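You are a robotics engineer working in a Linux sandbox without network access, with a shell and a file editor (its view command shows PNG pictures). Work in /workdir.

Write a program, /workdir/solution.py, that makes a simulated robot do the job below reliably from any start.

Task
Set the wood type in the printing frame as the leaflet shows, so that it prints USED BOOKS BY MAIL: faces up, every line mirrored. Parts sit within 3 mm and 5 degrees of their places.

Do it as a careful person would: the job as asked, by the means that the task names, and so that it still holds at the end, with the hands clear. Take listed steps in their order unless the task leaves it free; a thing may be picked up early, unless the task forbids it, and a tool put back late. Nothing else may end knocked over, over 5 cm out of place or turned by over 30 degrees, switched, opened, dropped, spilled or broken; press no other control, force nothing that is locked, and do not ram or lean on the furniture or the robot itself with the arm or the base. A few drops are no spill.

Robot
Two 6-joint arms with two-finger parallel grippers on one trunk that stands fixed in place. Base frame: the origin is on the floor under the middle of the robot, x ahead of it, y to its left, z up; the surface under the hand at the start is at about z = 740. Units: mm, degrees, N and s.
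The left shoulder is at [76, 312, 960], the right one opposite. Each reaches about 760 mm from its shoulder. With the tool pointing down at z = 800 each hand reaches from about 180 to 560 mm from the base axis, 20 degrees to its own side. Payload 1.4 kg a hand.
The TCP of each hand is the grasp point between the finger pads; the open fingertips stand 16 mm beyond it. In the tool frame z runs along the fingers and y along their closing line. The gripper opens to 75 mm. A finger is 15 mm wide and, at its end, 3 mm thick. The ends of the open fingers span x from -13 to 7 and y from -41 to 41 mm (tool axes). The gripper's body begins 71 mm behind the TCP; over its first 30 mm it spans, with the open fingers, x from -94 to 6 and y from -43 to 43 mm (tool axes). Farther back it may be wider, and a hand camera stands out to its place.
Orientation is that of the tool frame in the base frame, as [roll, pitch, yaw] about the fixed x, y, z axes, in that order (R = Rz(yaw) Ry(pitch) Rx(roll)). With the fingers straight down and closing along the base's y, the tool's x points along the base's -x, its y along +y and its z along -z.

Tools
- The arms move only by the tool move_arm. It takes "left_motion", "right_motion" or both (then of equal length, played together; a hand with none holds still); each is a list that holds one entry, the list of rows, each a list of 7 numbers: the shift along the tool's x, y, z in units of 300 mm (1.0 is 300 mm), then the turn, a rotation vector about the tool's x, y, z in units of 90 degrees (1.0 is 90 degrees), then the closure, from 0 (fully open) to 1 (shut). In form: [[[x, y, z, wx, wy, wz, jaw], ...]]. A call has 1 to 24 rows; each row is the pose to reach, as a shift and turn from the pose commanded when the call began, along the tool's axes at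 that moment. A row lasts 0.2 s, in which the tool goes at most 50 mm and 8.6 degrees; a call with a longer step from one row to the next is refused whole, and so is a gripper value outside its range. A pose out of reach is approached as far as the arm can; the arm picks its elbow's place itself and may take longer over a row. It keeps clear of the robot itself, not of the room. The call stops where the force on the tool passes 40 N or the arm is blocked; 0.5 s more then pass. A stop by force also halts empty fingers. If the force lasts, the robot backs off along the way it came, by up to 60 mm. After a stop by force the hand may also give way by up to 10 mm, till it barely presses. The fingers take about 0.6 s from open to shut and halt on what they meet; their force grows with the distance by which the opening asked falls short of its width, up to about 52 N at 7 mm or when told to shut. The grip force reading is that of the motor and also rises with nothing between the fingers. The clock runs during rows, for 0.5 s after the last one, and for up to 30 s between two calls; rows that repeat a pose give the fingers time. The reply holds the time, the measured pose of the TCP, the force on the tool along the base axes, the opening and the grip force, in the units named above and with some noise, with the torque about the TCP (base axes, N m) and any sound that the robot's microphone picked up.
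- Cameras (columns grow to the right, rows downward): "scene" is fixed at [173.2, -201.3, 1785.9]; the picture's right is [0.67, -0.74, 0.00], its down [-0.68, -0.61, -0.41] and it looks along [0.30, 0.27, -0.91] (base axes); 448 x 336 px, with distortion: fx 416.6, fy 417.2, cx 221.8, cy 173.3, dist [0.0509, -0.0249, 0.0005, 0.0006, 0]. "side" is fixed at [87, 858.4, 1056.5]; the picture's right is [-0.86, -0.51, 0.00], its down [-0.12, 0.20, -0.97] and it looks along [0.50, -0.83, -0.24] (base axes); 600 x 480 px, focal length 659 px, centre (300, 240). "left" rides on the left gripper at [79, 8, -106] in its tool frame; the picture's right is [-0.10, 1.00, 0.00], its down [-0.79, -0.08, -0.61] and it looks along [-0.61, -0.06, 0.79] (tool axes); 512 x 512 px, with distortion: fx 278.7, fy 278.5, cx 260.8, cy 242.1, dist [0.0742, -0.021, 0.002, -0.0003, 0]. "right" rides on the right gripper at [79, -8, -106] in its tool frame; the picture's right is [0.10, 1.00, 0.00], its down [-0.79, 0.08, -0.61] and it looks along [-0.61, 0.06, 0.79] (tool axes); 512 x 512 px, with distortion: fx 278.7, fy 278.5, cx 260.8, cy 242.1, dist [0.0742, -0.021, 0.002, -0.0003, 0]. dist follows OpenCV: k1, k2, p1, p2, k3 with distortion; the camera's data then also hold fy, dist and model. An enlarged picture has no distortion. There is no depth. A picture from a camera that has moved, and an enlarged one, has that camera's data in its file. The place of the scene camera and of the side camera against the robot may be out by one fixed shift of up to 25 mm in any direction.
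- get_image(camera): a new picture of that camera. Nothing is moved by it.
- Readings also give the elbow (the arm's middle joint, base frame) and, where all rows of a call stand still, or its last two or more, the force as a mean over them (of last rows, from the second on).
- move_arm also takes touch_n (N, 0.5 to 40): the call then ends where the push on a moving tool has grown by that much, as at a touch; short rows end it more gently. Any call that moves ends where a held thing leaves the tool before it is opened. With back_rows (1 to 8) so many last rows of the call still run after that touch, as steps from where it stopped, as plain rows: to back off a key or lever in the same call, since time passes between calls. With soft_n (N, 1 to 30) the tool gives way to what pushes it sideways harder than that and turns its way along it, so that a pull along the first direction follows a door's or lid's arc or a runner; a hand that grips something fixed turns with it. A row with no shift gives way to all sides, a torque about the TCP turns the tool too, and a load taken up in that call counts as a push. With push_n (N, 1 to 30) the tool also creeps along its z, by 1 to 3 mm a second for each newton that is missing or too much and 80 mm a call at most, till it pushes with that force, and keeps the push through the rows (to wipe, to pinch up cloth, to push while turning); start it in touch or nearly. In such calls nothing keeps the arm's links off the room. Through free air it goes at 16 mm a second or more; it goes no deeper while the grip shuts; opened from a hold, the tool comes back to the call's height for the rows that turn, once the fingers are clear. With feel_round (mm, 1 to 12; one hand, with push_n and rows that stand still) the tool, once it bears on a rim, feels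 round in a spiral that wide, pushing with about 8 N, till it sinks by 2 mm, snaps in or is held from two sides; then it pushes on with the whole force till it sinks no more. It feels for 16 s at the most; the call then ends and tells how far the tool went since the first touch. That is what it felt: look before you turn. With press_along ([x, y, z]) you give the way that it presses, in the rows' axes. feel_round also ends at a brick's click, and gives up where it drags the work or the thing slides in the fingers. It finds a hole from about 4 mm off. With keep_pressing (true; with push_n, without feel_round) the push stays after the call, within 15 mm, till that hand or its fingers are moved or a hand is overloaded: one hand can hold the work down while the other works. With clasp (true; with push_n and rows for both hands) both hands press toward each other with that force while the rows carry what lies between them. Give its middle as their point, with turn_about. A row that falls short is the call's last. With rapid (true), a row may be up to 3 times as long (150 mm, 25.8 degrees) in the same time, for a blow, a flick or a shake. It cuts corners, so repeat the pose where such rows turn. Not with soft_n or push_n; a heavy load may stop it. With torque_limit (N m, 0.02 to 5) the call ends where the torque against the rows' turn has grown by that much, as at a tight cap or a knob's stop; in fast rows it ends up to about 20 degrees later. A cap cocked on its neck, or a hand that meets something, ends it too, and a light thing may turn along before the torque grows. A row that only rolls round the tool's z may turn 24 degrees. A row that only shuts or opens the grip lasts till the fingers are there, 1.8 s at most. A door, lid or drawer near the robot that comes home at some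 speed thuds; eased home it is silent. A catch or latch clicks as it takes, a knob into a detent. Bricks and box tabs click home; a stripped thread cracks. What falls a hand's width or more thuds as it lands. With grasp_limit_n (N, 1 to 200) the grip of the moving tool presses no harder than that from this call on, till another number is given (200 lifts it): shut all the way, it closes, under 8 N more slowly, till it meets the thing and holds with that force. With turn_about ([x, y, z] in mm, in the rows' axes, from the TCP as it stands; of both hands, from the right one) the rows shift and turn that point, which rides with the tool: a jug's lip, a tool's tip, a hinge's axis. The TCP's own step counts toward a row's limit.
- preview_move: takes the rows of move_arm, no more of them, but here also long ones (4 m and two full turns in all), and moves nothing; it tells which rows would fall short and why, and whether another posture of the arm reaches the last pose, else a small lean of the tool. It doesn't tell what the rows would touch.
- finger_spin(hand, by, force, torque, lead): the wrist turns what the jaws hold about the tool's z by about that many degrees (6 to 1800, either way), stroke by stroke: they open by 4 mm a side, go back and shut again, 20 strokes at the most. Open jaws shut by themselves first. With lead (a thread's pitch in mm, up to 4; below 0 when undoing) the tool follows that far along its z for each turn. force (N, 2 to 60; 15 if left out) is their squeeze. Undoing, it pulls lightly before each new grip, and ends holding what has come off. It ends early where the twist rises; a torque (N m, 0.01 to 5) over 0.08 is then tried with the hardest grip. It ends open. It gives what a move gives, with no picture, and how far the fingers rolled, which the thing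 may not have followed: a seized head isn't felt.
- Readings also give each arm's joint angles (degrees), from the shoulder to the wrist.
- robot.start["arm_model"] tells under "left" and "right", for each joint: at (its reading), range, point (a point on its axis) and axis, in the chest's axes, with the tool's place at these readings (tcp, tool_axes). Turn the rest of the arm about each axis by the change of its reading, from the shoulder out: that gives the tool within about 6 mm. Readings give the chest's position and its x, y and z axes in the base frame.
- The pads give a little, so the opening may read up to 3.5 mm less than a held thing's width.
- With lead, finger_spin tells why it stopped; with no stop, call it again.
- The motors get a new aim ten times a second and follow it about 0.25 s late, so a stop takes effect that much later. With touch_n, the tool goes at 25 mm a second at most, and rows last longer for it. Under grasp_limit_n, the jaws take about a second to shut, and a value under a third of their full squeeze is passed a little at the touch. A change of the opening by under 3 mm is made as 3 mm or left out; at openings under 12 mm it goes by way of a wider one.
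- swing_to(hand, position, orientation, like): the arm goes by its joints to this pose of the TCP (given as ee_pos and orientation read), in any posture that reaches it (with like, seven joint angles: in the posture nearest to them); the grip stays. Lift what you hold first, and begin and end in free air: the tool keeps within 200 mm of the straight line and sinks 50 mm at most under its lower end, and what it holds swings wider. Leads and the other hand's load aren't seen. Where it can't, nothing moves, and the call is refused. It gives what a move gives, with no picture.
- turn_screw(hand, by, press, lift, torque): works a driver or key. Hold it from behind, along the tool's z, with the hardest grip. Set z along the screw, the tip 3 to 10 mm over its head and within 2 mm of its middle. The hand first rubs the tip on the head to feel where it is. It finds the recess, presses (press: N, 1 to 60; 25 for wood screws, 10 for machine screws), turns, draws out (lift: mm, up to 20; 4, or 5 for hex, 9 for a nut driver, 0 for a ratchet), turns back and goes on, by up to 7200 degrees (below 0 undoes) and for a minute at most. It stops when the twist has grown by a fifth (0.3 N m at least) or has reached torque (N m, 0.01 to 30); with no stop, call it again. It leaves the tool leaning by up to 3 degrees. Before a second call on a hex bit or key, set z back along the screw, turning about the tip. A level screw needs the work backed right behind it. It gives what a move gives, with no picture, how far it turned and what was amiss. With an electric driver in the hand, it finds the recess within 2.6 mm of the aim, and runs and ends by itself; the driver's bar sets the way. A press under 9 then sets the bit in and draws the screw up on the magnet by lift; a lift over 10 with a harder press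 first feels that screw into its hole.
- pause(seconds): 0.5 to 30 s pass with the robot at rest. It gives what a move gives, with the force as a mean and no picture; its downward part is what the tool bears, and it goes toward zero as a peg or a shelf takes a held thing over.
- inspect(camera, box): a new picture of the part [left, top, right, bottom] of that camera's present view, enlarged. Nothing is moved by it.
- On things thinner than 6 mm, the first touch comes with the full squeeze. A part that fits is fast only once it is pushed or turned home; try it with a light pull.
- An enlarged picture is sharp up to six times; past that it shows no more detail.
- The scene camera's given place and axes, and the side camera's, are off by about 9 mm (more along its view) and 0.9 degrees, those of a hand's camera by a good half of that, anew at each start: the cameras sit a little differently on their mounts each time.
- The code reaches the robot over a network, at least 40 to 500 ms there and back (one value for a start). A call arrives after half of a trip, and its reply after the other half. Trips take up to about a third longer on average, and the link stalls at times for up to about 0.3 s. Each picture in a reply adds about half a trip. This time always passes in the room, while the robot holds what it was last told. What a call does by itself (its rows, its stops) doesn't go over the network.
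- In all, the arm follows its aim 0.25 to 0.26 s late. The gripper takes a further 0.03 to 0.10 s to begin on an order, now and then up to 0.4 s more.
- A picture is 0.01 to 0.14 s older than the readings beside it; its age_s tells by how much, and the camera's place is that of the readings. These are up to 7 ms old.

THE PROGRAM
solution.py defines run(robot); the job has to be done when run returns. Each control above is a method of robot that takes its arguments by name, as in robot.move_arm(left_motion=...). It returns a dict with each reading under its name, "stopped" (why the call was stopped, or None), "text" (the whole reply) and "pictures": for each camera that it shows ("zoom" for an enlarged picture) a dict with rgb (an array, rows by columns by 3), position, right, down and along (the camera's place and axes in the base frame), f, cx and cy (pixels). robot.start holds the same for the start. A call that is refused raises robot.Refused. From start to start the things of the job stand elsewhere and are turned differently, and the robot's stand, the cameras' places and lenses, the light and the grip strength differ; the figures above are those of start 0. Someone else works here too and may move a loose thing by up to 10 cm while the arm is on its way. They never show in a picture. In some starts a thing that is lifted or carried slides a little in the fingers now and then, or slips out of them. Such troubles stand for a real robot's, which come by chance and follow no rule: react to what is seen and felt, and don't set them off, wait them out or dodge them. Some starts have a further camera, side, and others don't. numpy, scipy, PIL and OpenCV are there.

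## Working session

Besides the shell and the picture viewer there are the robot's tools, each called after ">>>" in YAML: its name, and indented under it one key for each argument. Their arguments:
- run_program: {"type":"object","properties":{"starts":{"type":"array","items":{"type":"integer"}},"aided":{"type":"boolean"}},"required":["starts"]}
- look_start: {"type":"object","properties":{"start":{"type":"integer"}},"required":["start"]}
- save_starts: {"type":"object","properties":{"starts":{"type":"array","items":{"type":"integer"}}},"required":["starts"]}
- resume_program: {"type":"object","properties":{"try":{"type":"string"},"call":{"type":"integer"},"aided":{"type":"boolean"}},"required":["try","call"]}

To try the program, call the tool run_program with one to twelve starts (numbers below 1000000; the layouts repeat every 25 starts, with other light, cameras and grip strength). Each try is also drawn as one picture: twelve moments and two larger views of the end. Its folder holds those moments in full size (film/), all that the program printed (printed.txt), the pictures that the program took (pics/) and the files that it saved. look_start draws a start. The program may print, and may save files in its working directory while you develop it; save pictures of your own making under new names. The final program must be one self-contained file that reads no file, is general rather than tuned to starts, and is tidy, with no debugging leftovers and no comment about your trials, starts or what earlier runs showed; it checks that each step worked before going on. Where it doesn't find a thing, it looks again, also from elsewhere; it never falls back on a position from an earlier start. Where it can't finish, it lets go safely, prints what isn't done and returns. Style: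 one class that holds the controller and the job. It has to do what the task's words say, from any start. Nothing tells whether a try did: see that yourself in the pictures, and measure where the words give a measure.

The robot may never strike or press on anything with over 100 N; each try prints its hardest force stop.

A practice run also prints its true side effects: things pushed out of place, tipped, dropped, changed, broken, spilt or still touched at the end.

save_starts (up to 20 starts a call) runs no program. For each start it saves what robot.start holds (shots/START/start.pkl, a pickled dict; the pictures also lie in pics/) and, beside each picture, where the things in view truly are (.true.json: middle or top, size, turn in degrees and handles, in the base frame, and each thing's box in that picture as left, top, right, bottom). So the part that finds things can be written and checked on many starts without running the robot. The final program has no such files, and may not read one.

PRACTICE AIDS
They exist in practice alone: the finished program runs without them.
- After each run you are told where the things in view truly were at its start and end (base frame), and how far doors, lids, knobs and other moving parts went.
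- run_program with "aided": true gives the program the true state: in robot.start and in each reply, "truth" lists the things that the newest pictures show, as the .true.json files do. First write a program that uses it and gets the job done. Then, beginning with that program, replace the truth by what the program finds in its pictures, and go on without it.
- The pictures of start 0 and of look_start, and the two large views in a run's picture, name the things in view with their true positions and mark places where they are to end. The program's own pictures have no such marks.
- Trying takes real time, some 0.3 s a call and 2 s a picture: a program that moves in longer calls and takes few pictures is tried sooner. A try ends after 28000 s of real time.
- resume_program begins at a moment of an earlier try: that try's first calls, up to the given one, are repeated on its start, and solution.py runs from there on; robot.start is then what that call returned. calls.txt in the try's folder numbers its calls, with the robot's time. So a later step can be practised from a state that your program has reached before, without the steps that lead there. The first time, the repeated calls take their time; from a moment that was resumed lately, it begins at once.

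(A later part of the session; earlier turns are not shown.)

```bash
cd /workdir && cat src/c_job.py
```

```text
# ---------------------------------------------------------------- the controller and the job

TABLE_X = 430.0                     # how far ahead the middle of the searched area lies
WORK_X, WORK_Y = 372.0, 60.0        # how far ahead, and at most aside, the frame's slots are all in reach
TRANSIT, ARCH = 46.0, 25.0          # height over the table at which things are carried, and how much more at speed
HOVER = 31.0                        # height over a grip from which the hand looks at it
BITE = 11.0                         # how far the fingertips reach down a block that is to be set
GRIP_N, PRESS_N = 20, 11
PROUD = 2.0, 2.6, 5.0               # how high a set block may seem to stand after none, one and two presses
MISHAPS, PATIENCE = 30, 8           # how many mishaps are borne in all, and over one block
CLUTTER_Y = 430.0                   # how far aside the hands may come down for a close look
HOOK_TILT = 9.0


class Typesetter:
    """Looks with the cameras, moves the arms and sets the type. A failed step raises RuntimeError."""

    def __init__(self, robot):
        self.robot = robot
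        start = robot.start
        chest = pose(Rotation.from_matrix(np.transpose(start["chest axes"])).as_matrix(), start["chest position"])
        self.lenses = {name: start["pictures"][name] for name in ("scene", "left", "right")}
        self.gains = {"scene": white_balance(self.lenses["scene"]["rgb"]), "left": np.ones(3), "right": np.ones(3)}
        self.arms = {name: NS(name=name, side=side, chain=make_chain(start["arm_model"][name], chest),
                              flaws=np.zeros(12), mount=np.zeros(6), lead=np.zeros(6), jaw=0., tips=[],
                              block=None, hold=None, width=0., parked=False, adrift=False)
                     for name, side in (("left", 1), ("right", -1))}
        self.take_readings(start)
        for arm in self.arms.values():
            arm.command = arm.read
            arm.eye = inv(arm.read) @ camera_pose(self.lenses[arm.name])
        self.table = TABLE
        self.scene_fix = np.eye(4)
        self.bare_frame = frame_shape()
        self.frame = NS(shape=self.bare_frame, T=None, drift=np.eye(4), home=None)
        self.sightings, self.frame_places, self.returns = [], [], 5
        self.shapes, self.slots = {}, []
        for y, depth, letters, widths in LINES:
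            row = []
            for k, (letter, width) in enumerate(zip(letters, widths)):
                shape = self.shapes.setdefault((letter, depth), block_shape(letter, width, depth))
                row.append(NS(shape=shape, x=sum(widths[:k]) + width / 2 - HALF_ROW, y=y, row=row, index=k,
                              seat=None, tried=False, proud=False, presses=0))
            self.slots += row
        self.unchecked, self.shaken = list(self.slots), False
        self.loose, self.homes, self.spots, self.searched = [], [], [], []
        self.bad_spots, self.bad_grips = [], Counter()

    # ------------------------------------------------------------ moving

    def take_readings(self, reply):
        for name, arm in self.arms.items():
            arm.read = pose(Rotation.from_euler("xyz", reply[name + "_orientation"], degrees=True).as_matrix(),
                            reply[name + "_ee_pos"])
            arm.q = np.radians(reply[name + "_joint angles"])[JOINTS]
            arm.opening, arm.force = reply[name + "_width"], np.array(reply[name + "_wrist_force"])

    def hand(self, arm):
        return true_pose(arm.chain, arm.flaws, arm.q, arm.read)

    def read_joints(self, arm, T):
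        q = inverse(arm.chain, shift(*-arm.flaws[9:]) @ T)
        return q - joint_error(arm.chain, arm.flaws, q)

    def command_for(self, arm, T):
        """The pose to command so that the hand truly comes to T, or as near as a bent elbow allows."""
        inward = np.r_[(arm.chain.points[0] - T[:3, 3])[:2], 0]
        for _ in range(40):
            if min(inverse(arm.chain, T)[2], self.read_joints(arm, T)[2]) > ELBOW_LEAST:
                break
            T = shift(*inward / norm(inward)) @ T
        q = self.read_joints(arm, T)
        T = inv(true_pose(arm.chain, arm.flaws, q, np.eye(4))) @ T
        return pose(rotation(np.radians(arm.lead[3:])) @ T[:3, :3], T[:3, 3] + arm.lead[:3])

    def strain(self, arm, *poses):
        """How near the poses bring the arm to the ends of its joints; infinite if one is out of reach."""
        worst = 0
        for T in poses:
            body = apply(T, HAND)
            if (body[:, 2] < np.where(body[:, 0] < BEAM_FRONT, BEAM_TOP, self.table + 36)).any():
                return np.inf
            q = np.array([inverse(arm.chain, T), self.read_joints(arm, T)])
            room = np.degrees(np.minimum(q - arm.chain.limits[:, 0], arm.chain.limits[:, 1] - q)).min(0) - JOINT_MARGIN
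            if room.min() < 0:
                return np.inf
            worst = max(worst, np.clip(1 - room / [10, 10, 15, 10, 10, 12], 0, 1).sum())
        return worst

    def reaches(self, arm, *poses):
        return self.strain(arm, *poses) < np.inf

    def drive(self, arm, poses, step=35, free=True, **options):
        """Lead the hand through true poses. In free air, learn by how much the arm trails its command."""
        commands = [arm.command]
        for T in poses:
            last = commands[-1]
            d = offset(last, self.command_for(arm, T))
            count = int(max(norm(d[:3]) / step, norm(d[3:]) / min(8, step / 2))) + 1
            commands += [nudge(last, d * (k + 1) / count) for k in range(count)]
        commands = commands[1:] + commands[-1:] * (3 if step > 20 else 1)
        for first in range(0, len(commands), 22):
            batch = commands[first:first + 22]
            rows = [[*(offset(arm.command, T) / [300, 300, 300, 90, 90, 90]).tolist(), arm.jaw] for T in batch]
            reply = self.robot.move_arm(**{arm.name + "_motion": [rows]}, **options)
            self.take_readings(reply)
            arm.command, arm.parked = batch[-1], False
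            arm.adrift |= "short by" in reply["text"]
            if reply["stopped"]:
                arm.command = arm.read
                raise RuntimeError(f"the {arm.name} arm stopped: {reply['stopped']}")
        if free:
            if arm.adrift or norm(self.trail(arm)[:3]) > 20 + 4 * norm(arm.force):
                arm.command, arm.adrift = arm.read, False       # the robot has cut the command short
            arm.lead = self.trail(arm)

    def trail(self, arm):
        return np.r_[arm.command[:3, 3] - arm.read[:3, 3], turn_of(arm.command @ inv(arm.read))]

    def move(self, arm, poses, tolerance, step=35):
        """Drive through free air, then correct till the hand is within tolerance (mm) of the last pose."""
        for _ in range(4):
            self.drive(arm, poses, step)
            miss = offset(poses[-1], self.hand(arm))
            if max(norm(miss[:3]), 2 * norm(miss[3:])) < tolerance:
                return
            if norm(arm.lead[:3]) > 35:
                break
            poses = poses[-1:]
        if norm(miss[:3]) > tolerance + 4:
            arm.lead = np.zeros(6)
            self.drive(arm, [self.hand(arm)])
            raise RuntimeError(f"the {arm.name} hand is held up")

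    def lifted(self, arm, T, extra=0.0):
        """T, raised where needed so that the hand and its load pass over the type and the robot's beam."""
        points = np.vstack([finger_points(75, sign) for sign in (-1, 1)])
        if arm.block:
            points = np.vstack([points, apply(arm.hold, arm.block.shape.corners)])
        body = apply(T, HAND)
        over_type = self.table + TRANSIT + extra - apply(T, points)[:, 2].min()
        over_beam = BEAM_TOP - body[body[:, 0] < BEAM_FRONT, 2]
        return shift(0, 0, max(0, over_type, *over_beam)) @ T

    def travel(self, arm, goal, tolerance=4):
        """Go up, across by the joints and down to goal, with the other arm out of the way."""
        self.park(but=arm)
        self.fly(arm, goal, tolerance)

    def fly(self, arm, goal, tolerance):
        """Go to goal in an arch: the faster the arm moves, the lower it may sag."""
        ends = [self.lifted(arm, T) for T in (self.hand(arm), goal)]
        q0, q1 = (inverse(arm.chain, T) for T in ends)
        d = offset(*ends)
        count = int(max(norm(d[:3]) / 25, norm(d[3:]) / 5, np.degrees(abs(q1 - q0).max()) / 4.7)) + 1
        between = [self.lifted(arm, forward(arm.chain, q0 + (q1 - q0) * np.sin(phase / 2) ** 2)[0],
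                               min(ARCH, 3 * count) * np.sin(phase)) for phase in np.pi * np.arange(1, count) / count]
        self.move(arm, [ends[0], *between, ends[1], goal], tolerance, 45)

    def park(self, but=None):
        for arm in self.arms.values():
            if arm is not but and not arm.parked:
                self.fly(arm, pose(downward(0), [260, 400 * arm.side, self.table + 170]), 15)
                arm.parked = True

    def grip(self, arm, opening, force=200):
        arm.jaw = 1 - min(opening, 75) / 75
        row = [0, 0, 0, 0, 0, 0, arm.jaw]
        self.take_readings(self.robot.move_arm(**{arm.name + "_motion": [[row]]}, grasp_limit_n=force))

    # ------------------------------------------------------------ looking

    def camera(self, name, picture=None):
        """The true pose of a camera, now or when it took the picture."""
        if name == "scene":
            return self.scene_fix @ camera_pose(picture or self.lenses[name])
        arm = self.arms[name]
        read = camera_pose(picture) if picture else arm.read @ arm.eye
        return nudge(true_pose(arm.chain, arm.flaws, arm.q, read), arm.mount)

    def look(self, name, centre, radius):
        """An enlarged picture of the ball about centre, with the camera's own hand blanked out."""
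        lens = self.lenses[name]
        size = np.array(np.shape(lens["rgb"])[1::-1])
        x, y, z = apply(inv(self.camera(name)), centre)
        ring = np.array([[x, y]]) + radius * norm([x, y, z]) / max(z, 1) * np.array([[-1, 0], [1, 0], [0, -1], [0, 1]])
        ring = np.clip(ring / max(z, 1), -1, 1)
        ring *= 1 + lens["dist"][0] * (ring ** 2).sum(1, keepdims=True)
        ring = ring * lens["f"] + [lens["cx"], lens["cy"]]
        extent = np.clip(np.ptp(ring, axis=0), size / 6, size)
        low = np.clip((ring.min(0) + ring.max(0) - extent) / 2, 0, size - extent)
        picture = self.robot.inspect(camera=name, box=np.r_[low, low + extent].astype(int).tolist())["pictures"]["zoom"]
        view = make_view(picture, self.camera(name, picture), self.gains[name])
        view.read = camera_pose(picture)
        if name in self.arms:
            arm = self.arms[name]
            for sign in (-1, 1):
                blank_out(view, apply(self.hand(arm), finger_points(arm.opening, sign, 1.5)))
            blank_out(view, apply(self.hand(arm), list(product((10, -94), (-90, 90), (-66, -80)))))
        return view

    def viewpoints(self, arm, target, distances, slants=(12,)):
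        """Poses from which the hand's camera sees target, by slant off the fingers' way; the most upright first."""
        heading = np.degrees(np.arctan2(*(target - arm.chain.points[0])[1::-1]))
        found = []
        leans, sways, yaws = (0, 12, 24, 34), (0, -16, 16), (-20, 20, -60, 60, -100, 100)
        for lean, sway, yaw, distance, slant in product(leans, sways, yaws, distances, slants):
            R = about("z", heading) @ about("y", -lean) @ about("x", sway) @ downward(yaw)
            T = pose(R, target - R @ (about("y", -slant) @ [0, 0, distance] + arm.eye[:3, 3]))
            if T[2, 3] > self.table + 100 and self.strain(arm, T) < .6:
                found.append(T)
        return found

    def face(self, arm, target, distances):
        """Bring the hand's camera to look at target. False if it cannot be reached."""
        options = self.viewpoints(arm, target, distances)
        if options:
            self.travel(arm, options[0], 10)
        return bool(options)

    def nearest_arms(self, point):
        """The arms: first one that is at work, or else the one on the side of point."""
        return sorted(self.arms.values(), key=lambda arm: (arm.parked, -arm.side * point[1]))

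    def on_table(self, T):
        """T made level and put on the table."""
        return pose(about("z", yaw_of(T)), [T[0, 3], T[1, 3], self.table])

    def spot_frame(self, view, centre, half, yaws):
        """The frame as the picture shows it within half of centre, or None."""
        def settle(T, reaches):
            for reach in reaches:
                found = fit(view, self.frame.shape, T, [20, 20, 15, 3, 3, 8], reach)
                T = found.T
            return found

        for T in match_frame(view, centre, half, yaws)[:5]:
            found = settle(T, (10, 3))
            if found.score > .5:
                along = [settle(found.T @ shift(slip, 0, 0), (5, 2)) for slip in (-14, 14)]
                found = max([found, *along], key=lambda body: body.score)
            if found.score > .65:
                return found
        return None

    def see_frame(self, name, radius, half, turns=(0,)):
        """Look for the frame within half of where it is thought to stand, turned by any of turns."""
        centre = self.frame.T[:3, 3]
        return self.spot_frame(self.look(name, centre, radius), centre, half, yaw_of(self.frame.T) + np.array(turns))

    def note_frame(self, T):
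        """Note where the frame was seen. The calibrated place is kept while the frame has not moved."""
        T = self.on_table(T)
        kept = [place for place in self.frame_places[-1:] if (np.abs(offset(place, T)) < [4, 4, 1, 1, 1, 1]).all()]
        self.frame.T = kept[0] if kept else T

    def find_frame(self):
        """Search the table for the frame, from above and then with the hands."""
        self.park()
        centre = np.array([TABLE_X, 0, self.table])
        for name in ("scene", *self.arms):
            if name in self.arms:
                self.face(self.arms[name], centre, (380, 320))
            found = self.spot_frame(self.look(name, centre, 300), centre, 240, range(0, 360, 6))
            if found:
                place = found.T[:3, 3]
                closer = self.spot_frame(self.look(name, place, 150), place, 15, [yaw_of(found.T)])
                return self.note_frame((closer or found).T)
        raise RuntimeError("the printing frame is not to be seen")

    # ------------------------------------------------------------ calibrating

    def see_fingertips(self, arm):
        """Picture the fingertips over bare table: they tell where the camera sits on the hand."""
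        for x, y in ((280, 350), (240, 420), (230, 300)):
            self.travel(arm, pose(downward(0), [x, y * arm.side, self.table + 130]), 10)
            arm.tips = []
            for opening in (24, 60):
                self.grip(arm, opening)
                view = self.look(arm.name, apply(self.hand(arm), [5, 0, 15]), 52)
                view.T = arm.eye
                points = np.array([[5.5, sign * (arm.opening / 2 + 1.7), 15.5] for sign in (-1, 1)])
                pixels = fingertips(view, project(view, points))
                if pixels is not None:
                    arm.tips.append(NS(f=view.f, c=view.c, points=points, pixels=pixels))
            solved = least_squares(lambda mount: self.mount_misses(arm, mount), np.zeros(6))
            if len(arm.tips) == 2 and solved.cost < 25:
                arm.mount = solved.x
                self.gains[arm.name] = white_balance(view.rgb)
                return
        arm.tips = []
        raise RuntimeError(f"the {arm.name} fingertips are not to be seen")

    def mount_misses(self, arm, mount):
        T = nudge(arm.eye, mount)
        return np.concatenate([mount / [6, 6, 8, .6, .6, .6]] + [
            ((project(NS(T=T, f=tip.f, c=tip.c), tip.points) - tip.pixels) / tip.f * 700).ravel() for tip in arm.tips])

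    def calibrate(self):
        """Fit the arms' flaws, the cameras' mounts and the frame's places to all sightings of the frame.

        Sightings that disagree with the rest are dropped.
        """
        arms = list(self.arms.values())

        def unpack(x):
            return ({arm.name: np.split(x[18 * k:18 * k + 18], [12]) for k, arm in enumerate(arms)},
                    [pose(about("z", yaw), [px, py, x[36]]) for px, py, yaw in x[37:].reshape(-1, 3)])

        def misses(x):
            values, places = unpack(x)
            out = [[(x[36] - TABLE) / 1], (x - guess)[37:] / 50]
            for arm in arms:
                flaws, mount = values[arm.name]
                ahead = pose(downward(0), [350, 290 * arm.side, 840])
                out += [flaws[:9] / [1, 1.5, 1.5, 3, 3, 3, 4, 4, 4], self.mount_misses(arm, mount),
                        (true_pose(arm.chain, flaws, inverse(arm.chain, ahead), ahead) - ahead)[:3, 3] / 4]
            for seen in self.sightings:
                flaws, mount = values[seen.name]
                camera = nudge(true_pose(self.arms[seen.name].chain, flaws, seen.q, seen.read), mount)
                out.append(seen.weight @ offset(places[seen.place], camera @ seen.frame))
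            return np.concatenate(out)

        guess = x = np.concatenate([np.r_[arm.flaws, arm.mount] for arm in arms] + [[self.table]]
                                   + [[T[0, 3], T[1, 3], yaw_of(T)] for T in self.frame_places])
        while self.sightings:
            solved = least_squares(misses, x, max_nfev=4)
            x, errors = solved.x, norm(solved.fun[-6 * len(self.sightings):].reshape(-1, 6), axis=1)
            if errors.max() < 5:
                break
            del self.sightings[errors.argmax()]
        values, self.frame_places = unpack(x)
        for arm in arms:
            arm.flaws, arm.mount = values[arm.name]
        self.table, self.frame.T = x[36], self.frame_places[-1]

    def sight_frame(self, arm):
        view = self.look(arm.name, self.frame.T[:3, 3], 175)
        found = self.spot_frame(view, self.frame.T[:3, 3], 70, yaw_of(self.frame.T) + np.arange(-16, 17, 4))
        if found:
            spread = 4 * inv(found.info) + np.diag(np.square([1, 1, .7, .2, .2, .25]))
            self.sightings.append(NS(name=arm.name, q=arm.q, read=view.read, frame=inv(view.T) @ found.T,
                                     weight=np.linalg.cholesky(inv(spread)).T, place=len(self.frame_places) - 1))
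        return found

    def study_frame(self, count):
        """Look at the frame from count postures of each arm, as unlike as can be, and calibrate."""
        place = len(self.frame_places)
        self.frame_places.append(self.frame.T)
        for arm in self.arms.values():
            options = self.viewpoints(arm, self.frame.T[:3, 3], (270, 330))
            if not options:
                continue
            joints = np.array([inverse(arm.chain, T) for T in options]) * [1, 1, 1, 1, 1.5, .4]
            for k in sorted(most_unlike(joints, count), key=lambda k: joints[k, 5]):
                self.travel(arm, options[k], 20)
                self.sight_frame(arm)
        self.calibrate()
        agreed = [seen.name for seen in self.sightings if seen.place == place]
        if any(agreed.count(name) < count - 1 for name in self.arms):
            self.sightings = [seen for seen in self.sightings if seen.place != place]
            del self.frame_places[place]
            raise RuntimeError("the views of the frame do not agree")
        self.align_scene()

    def align_scene(self):
        """Tie the scene camera to the arms by the frame that both see."""
        self.park()
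        found = self.see_frame("scene", 190, 70)
        if found:
            self.scene_fix = self.frame.T @ inv(pose(about("z", yaw_of(found.T)), found.T[:3, 3])) @ self.scene_fix

    # ------------------------------------------------------------ bringing the frame within reach

    def clash(self, T, opening, bodies):
        """How many of a set of points on the fingers come within a millimetre of the table or the bodies."""
        sections = ((16, -7, 3.5), (11, -12, 5), (5, -18, 7), (-5, -28, 10), (-20, -43, 15))
        points = apply(T, [(x, sign * (opening / 2 + y), z) for z, back, thick in sections
                           for x in np.linspace(back, 6, 6) for y in (0, thick) for sign in (-1, 1)])
        count = (points[:, 2] < self.table + 1).sum()
        for body in bodies:
            if norm(body.T[:2, 3] - T[:2, 3]) < 180:
                inside = apply(inv(body.T), points)[:, None]
                top = body.shape.high + [1, 1, 0] + np.outer(body.shape.stuff == WOOD, [0, 0, TYPE_H - BODY_H])
                count += ((inside > body.shape.low - 1) & (inside < top)).all(2).any(1).sum()
        return count

    def way_to_work(self):
        x, y = self.frame.T[:2, 3]
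        return np.array([WORK_X - x, np.clip(y, -WORK_Y, WORK_Y) - y, 0])

    def way_home(self):
        """The way back to where the frame stood when it was first taken hold of."""
        return np.zeros(3) if self.frame.home is None else np.r_[(self.frame.home - self.frame.T)[:2, 3], 0]

    def frame_grip(self, route):
        """The grip on a wall, or on a block set in the frame, that best draws the frame along route."""
        F = self.frame.T
        way = F[:3, :3].T @ route / norm(route)
        handles = [(x, y, yaw, WALL) for x in np.linspace(-66, 66, 7) for y in (-84, 84) for yaw in (0, 180)]
        handles += [(x, y, yaw, WALL) for x in (-90, 90) for y in (-58, -8, 0, 8, 58) for yaw in (-90, 90)]
        handles += [(*slot.seat[:2, 3], yaw, slot.shape.depth) for slot in self.slots for yaw in (0, 180)
                    if slot.seat is not None and slot.shape.width > 20]
        options = []
        for (x, y, yaw, width), tilt, share in product(handles, (0, -14, 14, -28, 28), (1, .85, .6)):
            height, slack, penalty = (FLOOR + 2, 9, 0) if width == WALL else (RIM + 1.2, 4.5, 40)
            key = "frame", round(x), round(y), yaw
            penalty += 40 * (x * way[0] + y * way[1] < 0) + 500 * (1 - share) + 25 * self.bad_grips[key]
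            options.append(NS(cost=abs(x * way[1] - y * way[0]) + abs(tilt) + penalty, key=key, x=x, y=y,
                              T=F @ pinch_pose(downward(yaw, tilt), [x, y], height), route=share * route,
                              width=width, opening=width + 2 * slack))
        for grip, arm in product(sorted(options, key=lambda option: option.cost), self.arms.values()):
            if (self.reaches(arm, *(shift(*step) @ grip.T for step in [(0, 0, 0), (0, 0, 40), grip.route]))
                    and not self.clash(grip.T, grip.opening, self.obstacles())):
                return arm, grip
        raise RuntimeError("the frame cannot be gripped")

    def drag(self, arm, goal, width):
        """Drag the frame in short steps without pressing it down. A block is lifted no more than just off its floor."""
        route = (goal - self.hand(arm))[:2, 3]
        for _ in range(50):
            here = self.hand(arm)[:3, 3]
            left, lift = (goal[:3, 3] - here)[:2], goal[2, 3] + 1 - here[2]
            stuck = norm(arm.force) > 34 or norm(arm.lead[:3]) > 125 or arm.adrift
            if left @ route < 7 * norm(route) or stuck or abs(arm.opening - width) > 6:
                return
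            if width == WALL:
                lift = .7 * (arm.force[2] + 4)
            elif arm.force[2] > 2 and lift > -2:
                lift = .7 * arm.force[2]
            ahead = np.r_[left * min(1, 14 / norm(left)), np.clip(lift, -4, 7)]
            self.drive(arm, [pose(goal[:3, :3], here + ahead)], 10, free=False)
            arm.lead = self.trail(arm)

    def draw_frame(self, route):
        """Draw the frame over the table along route, and see where it has got to."""
        arm, grip = self.frame_grip(route)
        self.bad_grips[grip.key] += 1
        self.grip(arm, grip.opening)
        self.travel(arm, shift(0, 0, 40) @ grip.T)
        T = shift(*(self.see_row(arm, grip, 130)[1] - self.frame.T)[:3, 3]) @ grip.T
        self.move(arm, [shift(0, 0, 20) @ T], 1.5)
        self.lower(arm, T)
        self.grip(arm, 0)
        lead, start = arm.lead, self.hand(arm)
        if self.frame.home is None:
            self.frame.home = self.frame.T
        try:
            self.drag(arm, shift(*grip.route) @ pose(T[:3, :3], start[:3, 3]), grip.width)
        finally:
            arm.lead = lead
            self.drive(arm, [shift(0, 0, (start - self.hand(arm))[2, 3] - 2) @ self.hand(arm)], 12, free=False)
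            self.grip(arm, grip.opening)
        self.bad_grips[grip.key] -= norm((self.hand(arm) - start)[:2, 3]) > norm(grip.route) / 2
        self.frame.T = self.on_table(self.hand(arm) @ inv(start) @ self.frame.T)
        self.drive(arm, [shift(0, 0, 40) @ self.hand(arm)], 15)
        self.face(arm, self.frame.T[:3, 3], (300, 250))
        found = self.see_frame(arm.name, 260, 130, range(0, 360, 6))
        if found:
            self.note_frame(found.T)
        else:
            self.find_frame()

    def fetch_frame(self):
        for _ in range(5):
            if norm(self.way_to_work()) < 18:
                return
            self.draw_frame(self.way_to_work())
        raise RuntimeError("the frame does not come within reach")
```

```bash
cd /workdir && sed -n 1,330p src/d_blocks.py
```

```text
    # ------------------------------------------------------------ finding the blocks

    def obstacles(self, but=None):
        return [self.frame, *without(self.loose, but)]

    def known_blocks(self):
        filled = [slot for slot in self.slots if slot.seat is not None]
        return self.loose + [NS(shape=slot.shape, T=self.frame.T @ slot.seat) for slot in filled]

    def missing(self):
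        """The shapes of the blocks that are neither set nor known to lie anywhere."""
        wanted = [slot.shape for slot in self.slots if slot.seat is None]
        for block in self.loose:
            wanted = without(wanted, block.shape)
        return wanted

    def on_frame(self, point, margin):
        return (np.abs(apply(inv(self.frame.T), point)[:2]) < np.array([97, 91]) + margin).all()

    def unknown_wood(self, view, centre, half):
        for known in self.known_blocks():
            blank_block(view, known)
        return sorted((point for point in wood_patches(view, centre, half)
                       if point[0] > BEAM_FRONT - 30 and not self.on_frame(point, 0)
                       and min(norm((point - arm.chain.points[0])[:2]) for arm in self.arms.values()) < 680),
                      key=lambda point: point[0] + abs(point[1]) / 3)

    def admit(self, block):
        """Add a block to the loose ones, unless one is known at its place. One in its slot is to be pressed."""
        if not block.shape.glyph and block.T[2, 2] < 0:
            block.T = block.T @ pose(about("x", 180), [0, 0, BODY_H])
        if block.shape.letter in SYMMETRIC and block.T[:3, 1] @ self.frame.T[:3, 1] < 0:
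            block.T = block.T @ pose(about("z", 180))
        if any(norm(middle(block) - middle(known)) < 12 for known in self.known_blocks()):
            return
        for slot in self.due():
            miss = offset(self.frame.T @ shift(slot.x + 4, slot.y, FLOOR), block.T)
            if slot.shape is block.shape and slot.presses < 2 and (np.abs(miss) < [10, 5, 8, 10, 10, 5]).all():
                return self.note_seat(slot, np.array([miss[0] + 4, 0, 4, 0, 0, 0]))
        self.loose.append(block)

    def identify(self, view, point, least, blank):
        """Note the block that stands face up at point, if it is one of those missing and fits at least that well."""
        options = [(shape, about("z", yaw)) for shape in distinct(self.missing()) for yaw in range(0, 360, 9)
                   if shape.glyph or blank]
        found = options and recognise(view, point + [0, 0, 2], 20, options, self.obstacles())
        if found and found.score > least and in_full_view(view, found):
            self.admit(found)

    def scan(self, name, centre, half, least, blank):
        """Identify the blocks that a camera shows within half of centre. Gives the places of the wood that is left.

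        Any block that has tipped over looks much like the blank, which is therefore only sought if blank is true.
        """
        patches = self.unknown_wood(self.look(name, centre, half), centre, half) if self.missing() else []
        while patches and self.missing():
            group = [point for point in patches if norm(point - patches[0]) < 118]
            aim = (np.min(group, 0) + np.max(group, 0)) / 2
            view = self.look(name, aim + [0, 0, BODY_H], 95)
            tried = []
            for _ in range(14):
                fresh = [point for point in self.unknown_wood(view, aim, 95) if norm(point - aim) < 80
                         and all(norm(point - other) > 8 for other in tried)]
                if not fresh:
                    break
                tried.append(fresh[0])
                self.identify(view, fresh[0], least, blank)
            patches = [point for point in patches[1:] if norm(point - aim) > 65]
        return self.unknown_wood(self.look(name, centre, half), centre, half) if self.missing() else []

    def side_views(self, arm, centre):
        """Up to four poses from which the hand's camera sees centre from different sides."""
        postures = self.viewpoints(arm, centre, (230,), (30, 12))
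        options = [(T, (apply(T, arm.eye[:3, 3]) - centre) / 230) for T in postures]
        options = [(T, way) for T, way in options if way[2] > .72]
        chosen = set(most_unlike(np.array([way for _, way in options]), 4)) if options else ()
        return sorted((options[k][0] for k in chosen), key=lambda T: inverse(arm.chain, T)[5])

    def examine(self, point):
        """Look at a place from several sides, and note the missing block that lies there, however it leans."""
        centre = np.r_[point[:2], self.table + 26]
        arm = self.arms["left" if centre[1] > 0 else "right"]
        postures = self.side_views(arm, centre)
        if len(postures) < 2 or abs(centre[1]) > CLUTTER_Y:
            return
        self.grip(arm, 75)
        views = []
        for T in postures:
            self.travel(arm, T, 100)
            view = self.look(arm.name, centre, 75)
            for block in self.loose:
                blank_block(view, block)
            view.bodies = [fit(view, self.frame.shape, self.frame.T, [4, 4, 3, .5, .5, 1], 6)]
            views.append(view)
        found = recognise_leaning(views, centre, 25, distinct(self.missing()))
        if found:
            self.admit(found)

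    def rummage(self, points, examined):
        """Examine places that are not accounted for, as long as a block is missing."""
        for point in points:
            known = examined + [middle(block) for block in self.loose]
            if self.missing() and all(norm((point - other)[:2]) > 22 for other in known):
                examined.append(point)
                self.examine(point)

    def still_there(self, block):
        view = self.look("scene", middle(block), 60)
        found = fit(view, block.shape, block.T, [5, 5, 3, 1, 1, 5], 4, self.obstacles(block))
        return found.score > .65 and norm(middle(found) - middle(block)) < 10

    def survey(self):
        """Find all loose blocks: where they lay, from above, on the frame, with the hands, then less strictly."""
        table_middle, untouched, examined = np.array([TABLE_X, 0, self.table]), not self.homes, []
        self.park()
        self.find_spots(self.look("scene", table_middle, 420))
        self.loose = [block for block in self.loose if self.still_there(block)]
        left_over = self.scan("scene", table_middle, 600, .78, untouched)
        if self.missing() and not untouched:
            view = self.look("scene", self.frame.T[:3, 3], 160)
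            for block in self.loose:
                blank_block(view, block)
            frame = fit(view, self.frame.shape, self.frame.T, [4, 4, 3, 1, 1, 1], 5)
            self.rummage(left_over + odd_points(view, frame, self.searched), examined)
        for arm, (x, y) in product(self.arms.values(), ((330, 60), (560, 80), (590, 290), (560, 450), (330, 300))):
            centre = np.array([x, y * arm.side, self.table])
            if self.missing() and self.face(arm, centre, (330, 270)):
                left_over += self.scan(arm.name, centre, 190, .72, untouched)
        self.rummage(left_over, examined)
        self.searched += examined
        self.park()
        self.scan("scene", table_middle, 600, .6, True)
        self.homes = self.homes or [middle(block) for block in self.loose]

    def find_spots(self, view):
        """List places to put a block down, with how uneven the table looks there."""
        self.spots = []
        for x, y in product(range(230, 520, 47), range(-282, 283, 47)):
            place = np.array([x, y, self.table])
            image, valid = rectify(view, place, 38, 3)
            colours = chroma(cv2.blur(image, (3, 3))).reshape(-1, 2)
            self.spots.append(NS(place=place, doubt=12 * colours.std(0).sum() + 3 * (not valid.all())))

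    def sight(self, arm, block):
        """Measure anew where a loose block lies. False if it is turned otherwise than was thought."""
        foot = np.r_[middle(block)[:2], apply(block.T, block.shape.corners)[:, 2].min()]
        view, others = self.look(arm.name, middle(block), 60), self.obstacles(block)
        best = fit(view, block.shape, block.T, [4, 4, 3, 3, 3, 3], 4, others)
        for end in (0,) if block.shape.letter in SYMMETRIC or tilt_of(block.T) > 60 else (0, 180):
            options = [(block.shape, about("z", turn) @ block.T[:3, :3] @ about("z", end)) for turn in (-8, 0, 8)]
            found = recognise(view, foot, 18, options, others)
            if found and found.score > best.score + (.04 if end else -.04):
                best = found
        if best.score < .6:
            self.loose = without(self.loose, block)
            raise RuntimeError(f"the {block.shape.name} block is no longer where it lay")
        turned, block.T = norm(offset(block.T, best.T)[3:]), best.T
        if tilt_of(block.T) < 4:
            block.T = pose(about("z", yaw_of(block.T)), block.T[:3, 3])
        return turned < 15

    # ------------------------------------------------------------ planning

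    def grip_key(self, shape, arm, hold):
        return shape.name, arm.name, *np.round(hold[1, :3])

    def table_cost(self, arm, T):
        """How hard it is for the hand to come down to T."""
        return 2 * self.strain(arm, T, shift(0, 0, HOVER) @ T)

    def grips(self, block, deepest):
        """The ways in which a hand can take a block, with its fingertips at most deepest under its top."""
        size = np.array([block.shape.width, block.shape.depth, BODY_H])
        others, ways = self.obstacles(block), []
        for axis, sign, tilt in product(range(3), (1, -1), (0, 10, -10, 20, -20, 28, -28, 36)):
            y = sign * block.T[:3, axis]
            if abs(y[2]) > .6:
                continue
            x = np.cross(y, [0, 0, 1]) / norm(y[:2])
            width = TYPE_H if axis == 2 and block.shape.glyph else size[axis]
            base = pose(np.c_[x, y, np.cross(x, y)], apply(block.T, [0, 0, (width if axis == 2 else BODY_H) / 2]))
            up = base[:3, 2] @ block.T[:3, :3]
            top = (size / 2 / np.maximum(np.abs(up), 1e-6)).min()
            peak = apply(inv(base) @ block.T, np.sign(up) * size / 2 + [0, 0, BODY_H / 2]) * (np.abs(up).max() < .97)
            spots = [(0, top)] + [(peak[0] / 2, (top + peak[2]) / 2)] * bool(peak.any())
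            for (along, height), bite, slack in product(spots, (min(deepest, 2 * top - 5), 9, 6.5), (8, 5, 3)):
                T = base @ pinch_pose(downward(0, tilt), [along, 0], height - bite)
                if not self.clash(T, width + 2 * slack, others):
                    hold = inv(T) @ block.T
                    for arm in self.arms.values():
                        cost = abs(tilt) / 8 + (8 - slack) / 3 + (bite < 9) + 2 * bool(along) + 5 * abs(y[2])
                        cost += self.table_cost(arm, T) + self.bad_grips[self.grip_key(block.shape, arm, hold)]
                        ways.append(NS(arm=arm, hold=hold, width=width, slack=slack, cost=cost,
                                       direct=axis == 1 and abs(tilt) <= 20 and tilt_of(block.T) < 14))
                    break
        return sorted((way for way in ways if way.cost < np.inf), key=lambda way: way.cost)

    def hooked(self, slot, side, x, inside, z, tilt):
        """A block's pose in the frame: tilted toward one long wall of its row, its low edge inside of it and at z."""
        edge = slot.y + side * ((slot.shape.depth + PLAY) / 2 - inside)
        return shift(x, edge, z) @ pose(about("x", -side * tilt)) @ shift(0, -side * slot.shape.depth / 2, 0)

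    def slot_strain(self, arm, hold, slot, side):
        stages = (FLOOR, 0), (RIM, HOOK_TILT), (TRANSIT, HOOK_TILT)
        seats = [self.hooked(slot, side, slot.x, 0, z, tilt) for z, tilt in stages]
        return self.strain(arm, *(self.frame.T @ T @ inv(hold) for T in seats))

    def slot_cost(self, arm, hold, slot):
        return 3 * min(self.slot_strain(arm, hold, slot, side) for side in (-1, 1))

    def slot_grips(self, slot):
        """The best grips with which a hand can set a block into slot."""
        ways = []
        for arm, yaw, tilt in product(self.arms.values(), (0, 180), (0, 10, -10, 20, -20)):
            hold = inv(pinch_pose(downward(yaw, tilt), [0, 0], BODY_H - BITE))
            failures = self.bad_grips[self.grip_key(slot.shape, arm, hold)]
            ways.append(NS(arm=arm, hold=hold, cost=abs(tilt) / 8 + self.slot_cost(arm, hold, slot) + failures))
        return sorted((way for way in ways if way.cost < np.inf), key=lambda way: way.cost)[:6]

    def resting_poses(self, block, hold):
        """Poses of a held block on the free spots of the table, as upright as the hand's tilt allows."""
        tilt = min(range(-28, 37), key=lambda tilt: tilt_of(pose(downward(0, tilt)) @ hold) + abs(tilt) / 50)
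        askew = tilt_of(pose(downward(0, tilt)) @ hold)
        points = np.vstack([apply(hold, block.shape.corners), finger_points(0, 1)])
        others = [middle(b) for b in self.loose if b is not block]
        for spot in self.spots:
            if not self.on_frame(spot.place, 52) and all(norm(spot.place - other) > 75 for other in others):
                cost = spot.doubt + askew / 3 + 6 * any(norm(spot.place - home) < 105 for home in self.homes)
                cost += 2 * sum(norm(spot.place - bad) < 60 for bad in self.bad_spots)
                for yaw in range(0, 360, 30):
                    R = downward(yaw, tilt)
                    place = spot.place - np.r_[(R @ hold[:3, 3])[:2], (points @ R.T)[:, 2].min()]
                    yield NS(T=pose(R, place) @ hold, cost=cost)

    def best_rest(self, block, way, slot):
        """Where to put a block down that is held this way, so that it can best be taken up for slot."""
        onward = self.slot_grips(slot) if slot else []
        best = NS(T=None, cost=np.inf)
        rests = list(self.resting_poses(block, way.hold))
        for rest in rests:
            rest.cost += (norm(rest.T[:2, 3] - block.T[:2, 3]) + norm(rest.T[:2, 3] - self.frame.T[:2, 3])) / 400
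        for rest in sorted(rests, key=lambda rest: rest.cost):
            if rest.cost > best.cost:
                break
            rest.cost += self.table_cost(way.arm, rest.T @ inv(way.hold))
            if rest.cost < best.cost and onward and tilt_of(rest.T) < 30:
                rest.cost += min(12, *(then.cost + self.table_cost(then.arm, self.on_table(rest.T) @ inv(then.hold))
                                       + .3 * (then.arm is not way.arm) for then in onward))
            best = min(best, rest, key=lambda option: option.cost)
        return best

    def plan(self, block, slot):
        """The grip for a block's next move, and where it is put down if it cannot go straight into slot."""
        best = NS(cost=np.inf, way=None, rest=None)
        for way in self.grips(block, BITE) if slot else ():
            cost = way.cost + self.slot_cost(way.arm, way.hold, slot) if way.direct else np.inf
            if cost < best.cost:
                best = NS(cost=cost, way=way, rest=None)
        for way in self.grips(block, BITE + 4) if best.cost > 3 else ():
            if way.cost + 3 < best.cost:
                rest = self.best_rest(block, way, slot)
                if way.cost + 3 + rest.cost < best.cost:
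                    best = NS(cost=way.cost + 3 + rest.cost, way=way, rest=rest.T)
        return best

    # ------------------------------------------------------------ handling the blocks

    def lower(self, arm, goal):
        """Sink to goal, unless something is in the way."""
        self.drive(arm, [goal @ shift(0, 0, -14), goal], 12, free=False)
        if self.hand(arm)[2, 3] - goal[2, 3] > 5:
            raise RuntimeError(f"something is under the {arm.name} hand")

    def rise(self, arm):
        self.drive(arm, [self.lifted(arm, shift(0, 0, 3) @ self.hand(arm))], 14)

    def holding(self, arm):
        return arm.block is not None and abs(arm.opening + 1 - arm.width) < 3.5

    def release(self, arm, slack):
        self.grip(arm, arm.width + 2 * slack)
        arm.block = None
        self.rise(arm)

    def measure_hold(self, arm, view, others):
        """Measure how the block sits between the fingers; it may have slid or swung. False if it does not show."""
        if not self.holding(arm):
            raise RuntimeError(f"the {arm.block.shape.name} block has slipped from the fingers")
        across = np.abs(arm.hold[1, :3]) > .7
        sigma = np.r_[np.where(across, 1.5, 4), np.where(across, 6, 1.5)]
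        hand, guesses = self.hand(arm), []
        for slide, swing in product((0, 4, -4, 8, 12), (0, 12, -12)):
            swung = shift(0, 0, 12) @ pose(about("y", swing)) @ shift(0, 0, -12)
            guesses.append((shift(0, 0, -slide) @ hand @ swung @ arm.hold, 3.5))
        best = fit(view, arm.block.shape, hand @ arm.hold, sigma, 1, others, held=True)
        if best.score < .85:
            slid = best_fit(view, arm.block.shape, guesses, sigma, others, held=True)
            if slid.score > best.score + max(.05, .03 * norm(offset(best.T, slid.T)[:3])):
                best = slid
        if best.score > .5:
            arm.hold, arm.block.T = inv(hand) @ best.T, best.T
        return best.score > .5

    def pick(self, block, way):
        """Take a block up. False if the close look calls for another plan."""
        arm = way.arm
        self.grip(arm, way.width + 2 * way.slack)
        self.travel(arm, shift(0, 0, HOVER) @ block.T @ inv(way.hold), 3)
        for _ in range(5):
            if not self.sight(arm, block):
                return False
            goal = block.T @ inv(way.hold)
            if not self.reaches(arm, goal) and self.grips(block, BITE):
                return False
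            miss = offset(shift(0, 0, HOVER) @ goal, self.hand(arm))
            if norm(miss[:2]) < 1 + way.slack / 5 and abs(miss[2]) < 6 and norm(miss[3:]) < 2.5:
                break
            self.move(arm, [shift(0, 0, HOVER) @ goal], 1.2)
        if self.clash(goal, way.width + 2 * way.slack, self.obstacles(block)) > 4:
            return False
        self.lower(arm, goal)
        self.move(arm, [goal], 1.5, 12)
        self.grip(arm, 0, GRIP_N)
        arm.block, arm.width, arm.hold = block, way.width, way.hold
        self.loose = without(self.loose, block)
        if not self.holding(arm):
            raise RuntimeError(f"the fingers missed the {block.shape.name} block")
        self.searched = []
        self.rise(arm)
```

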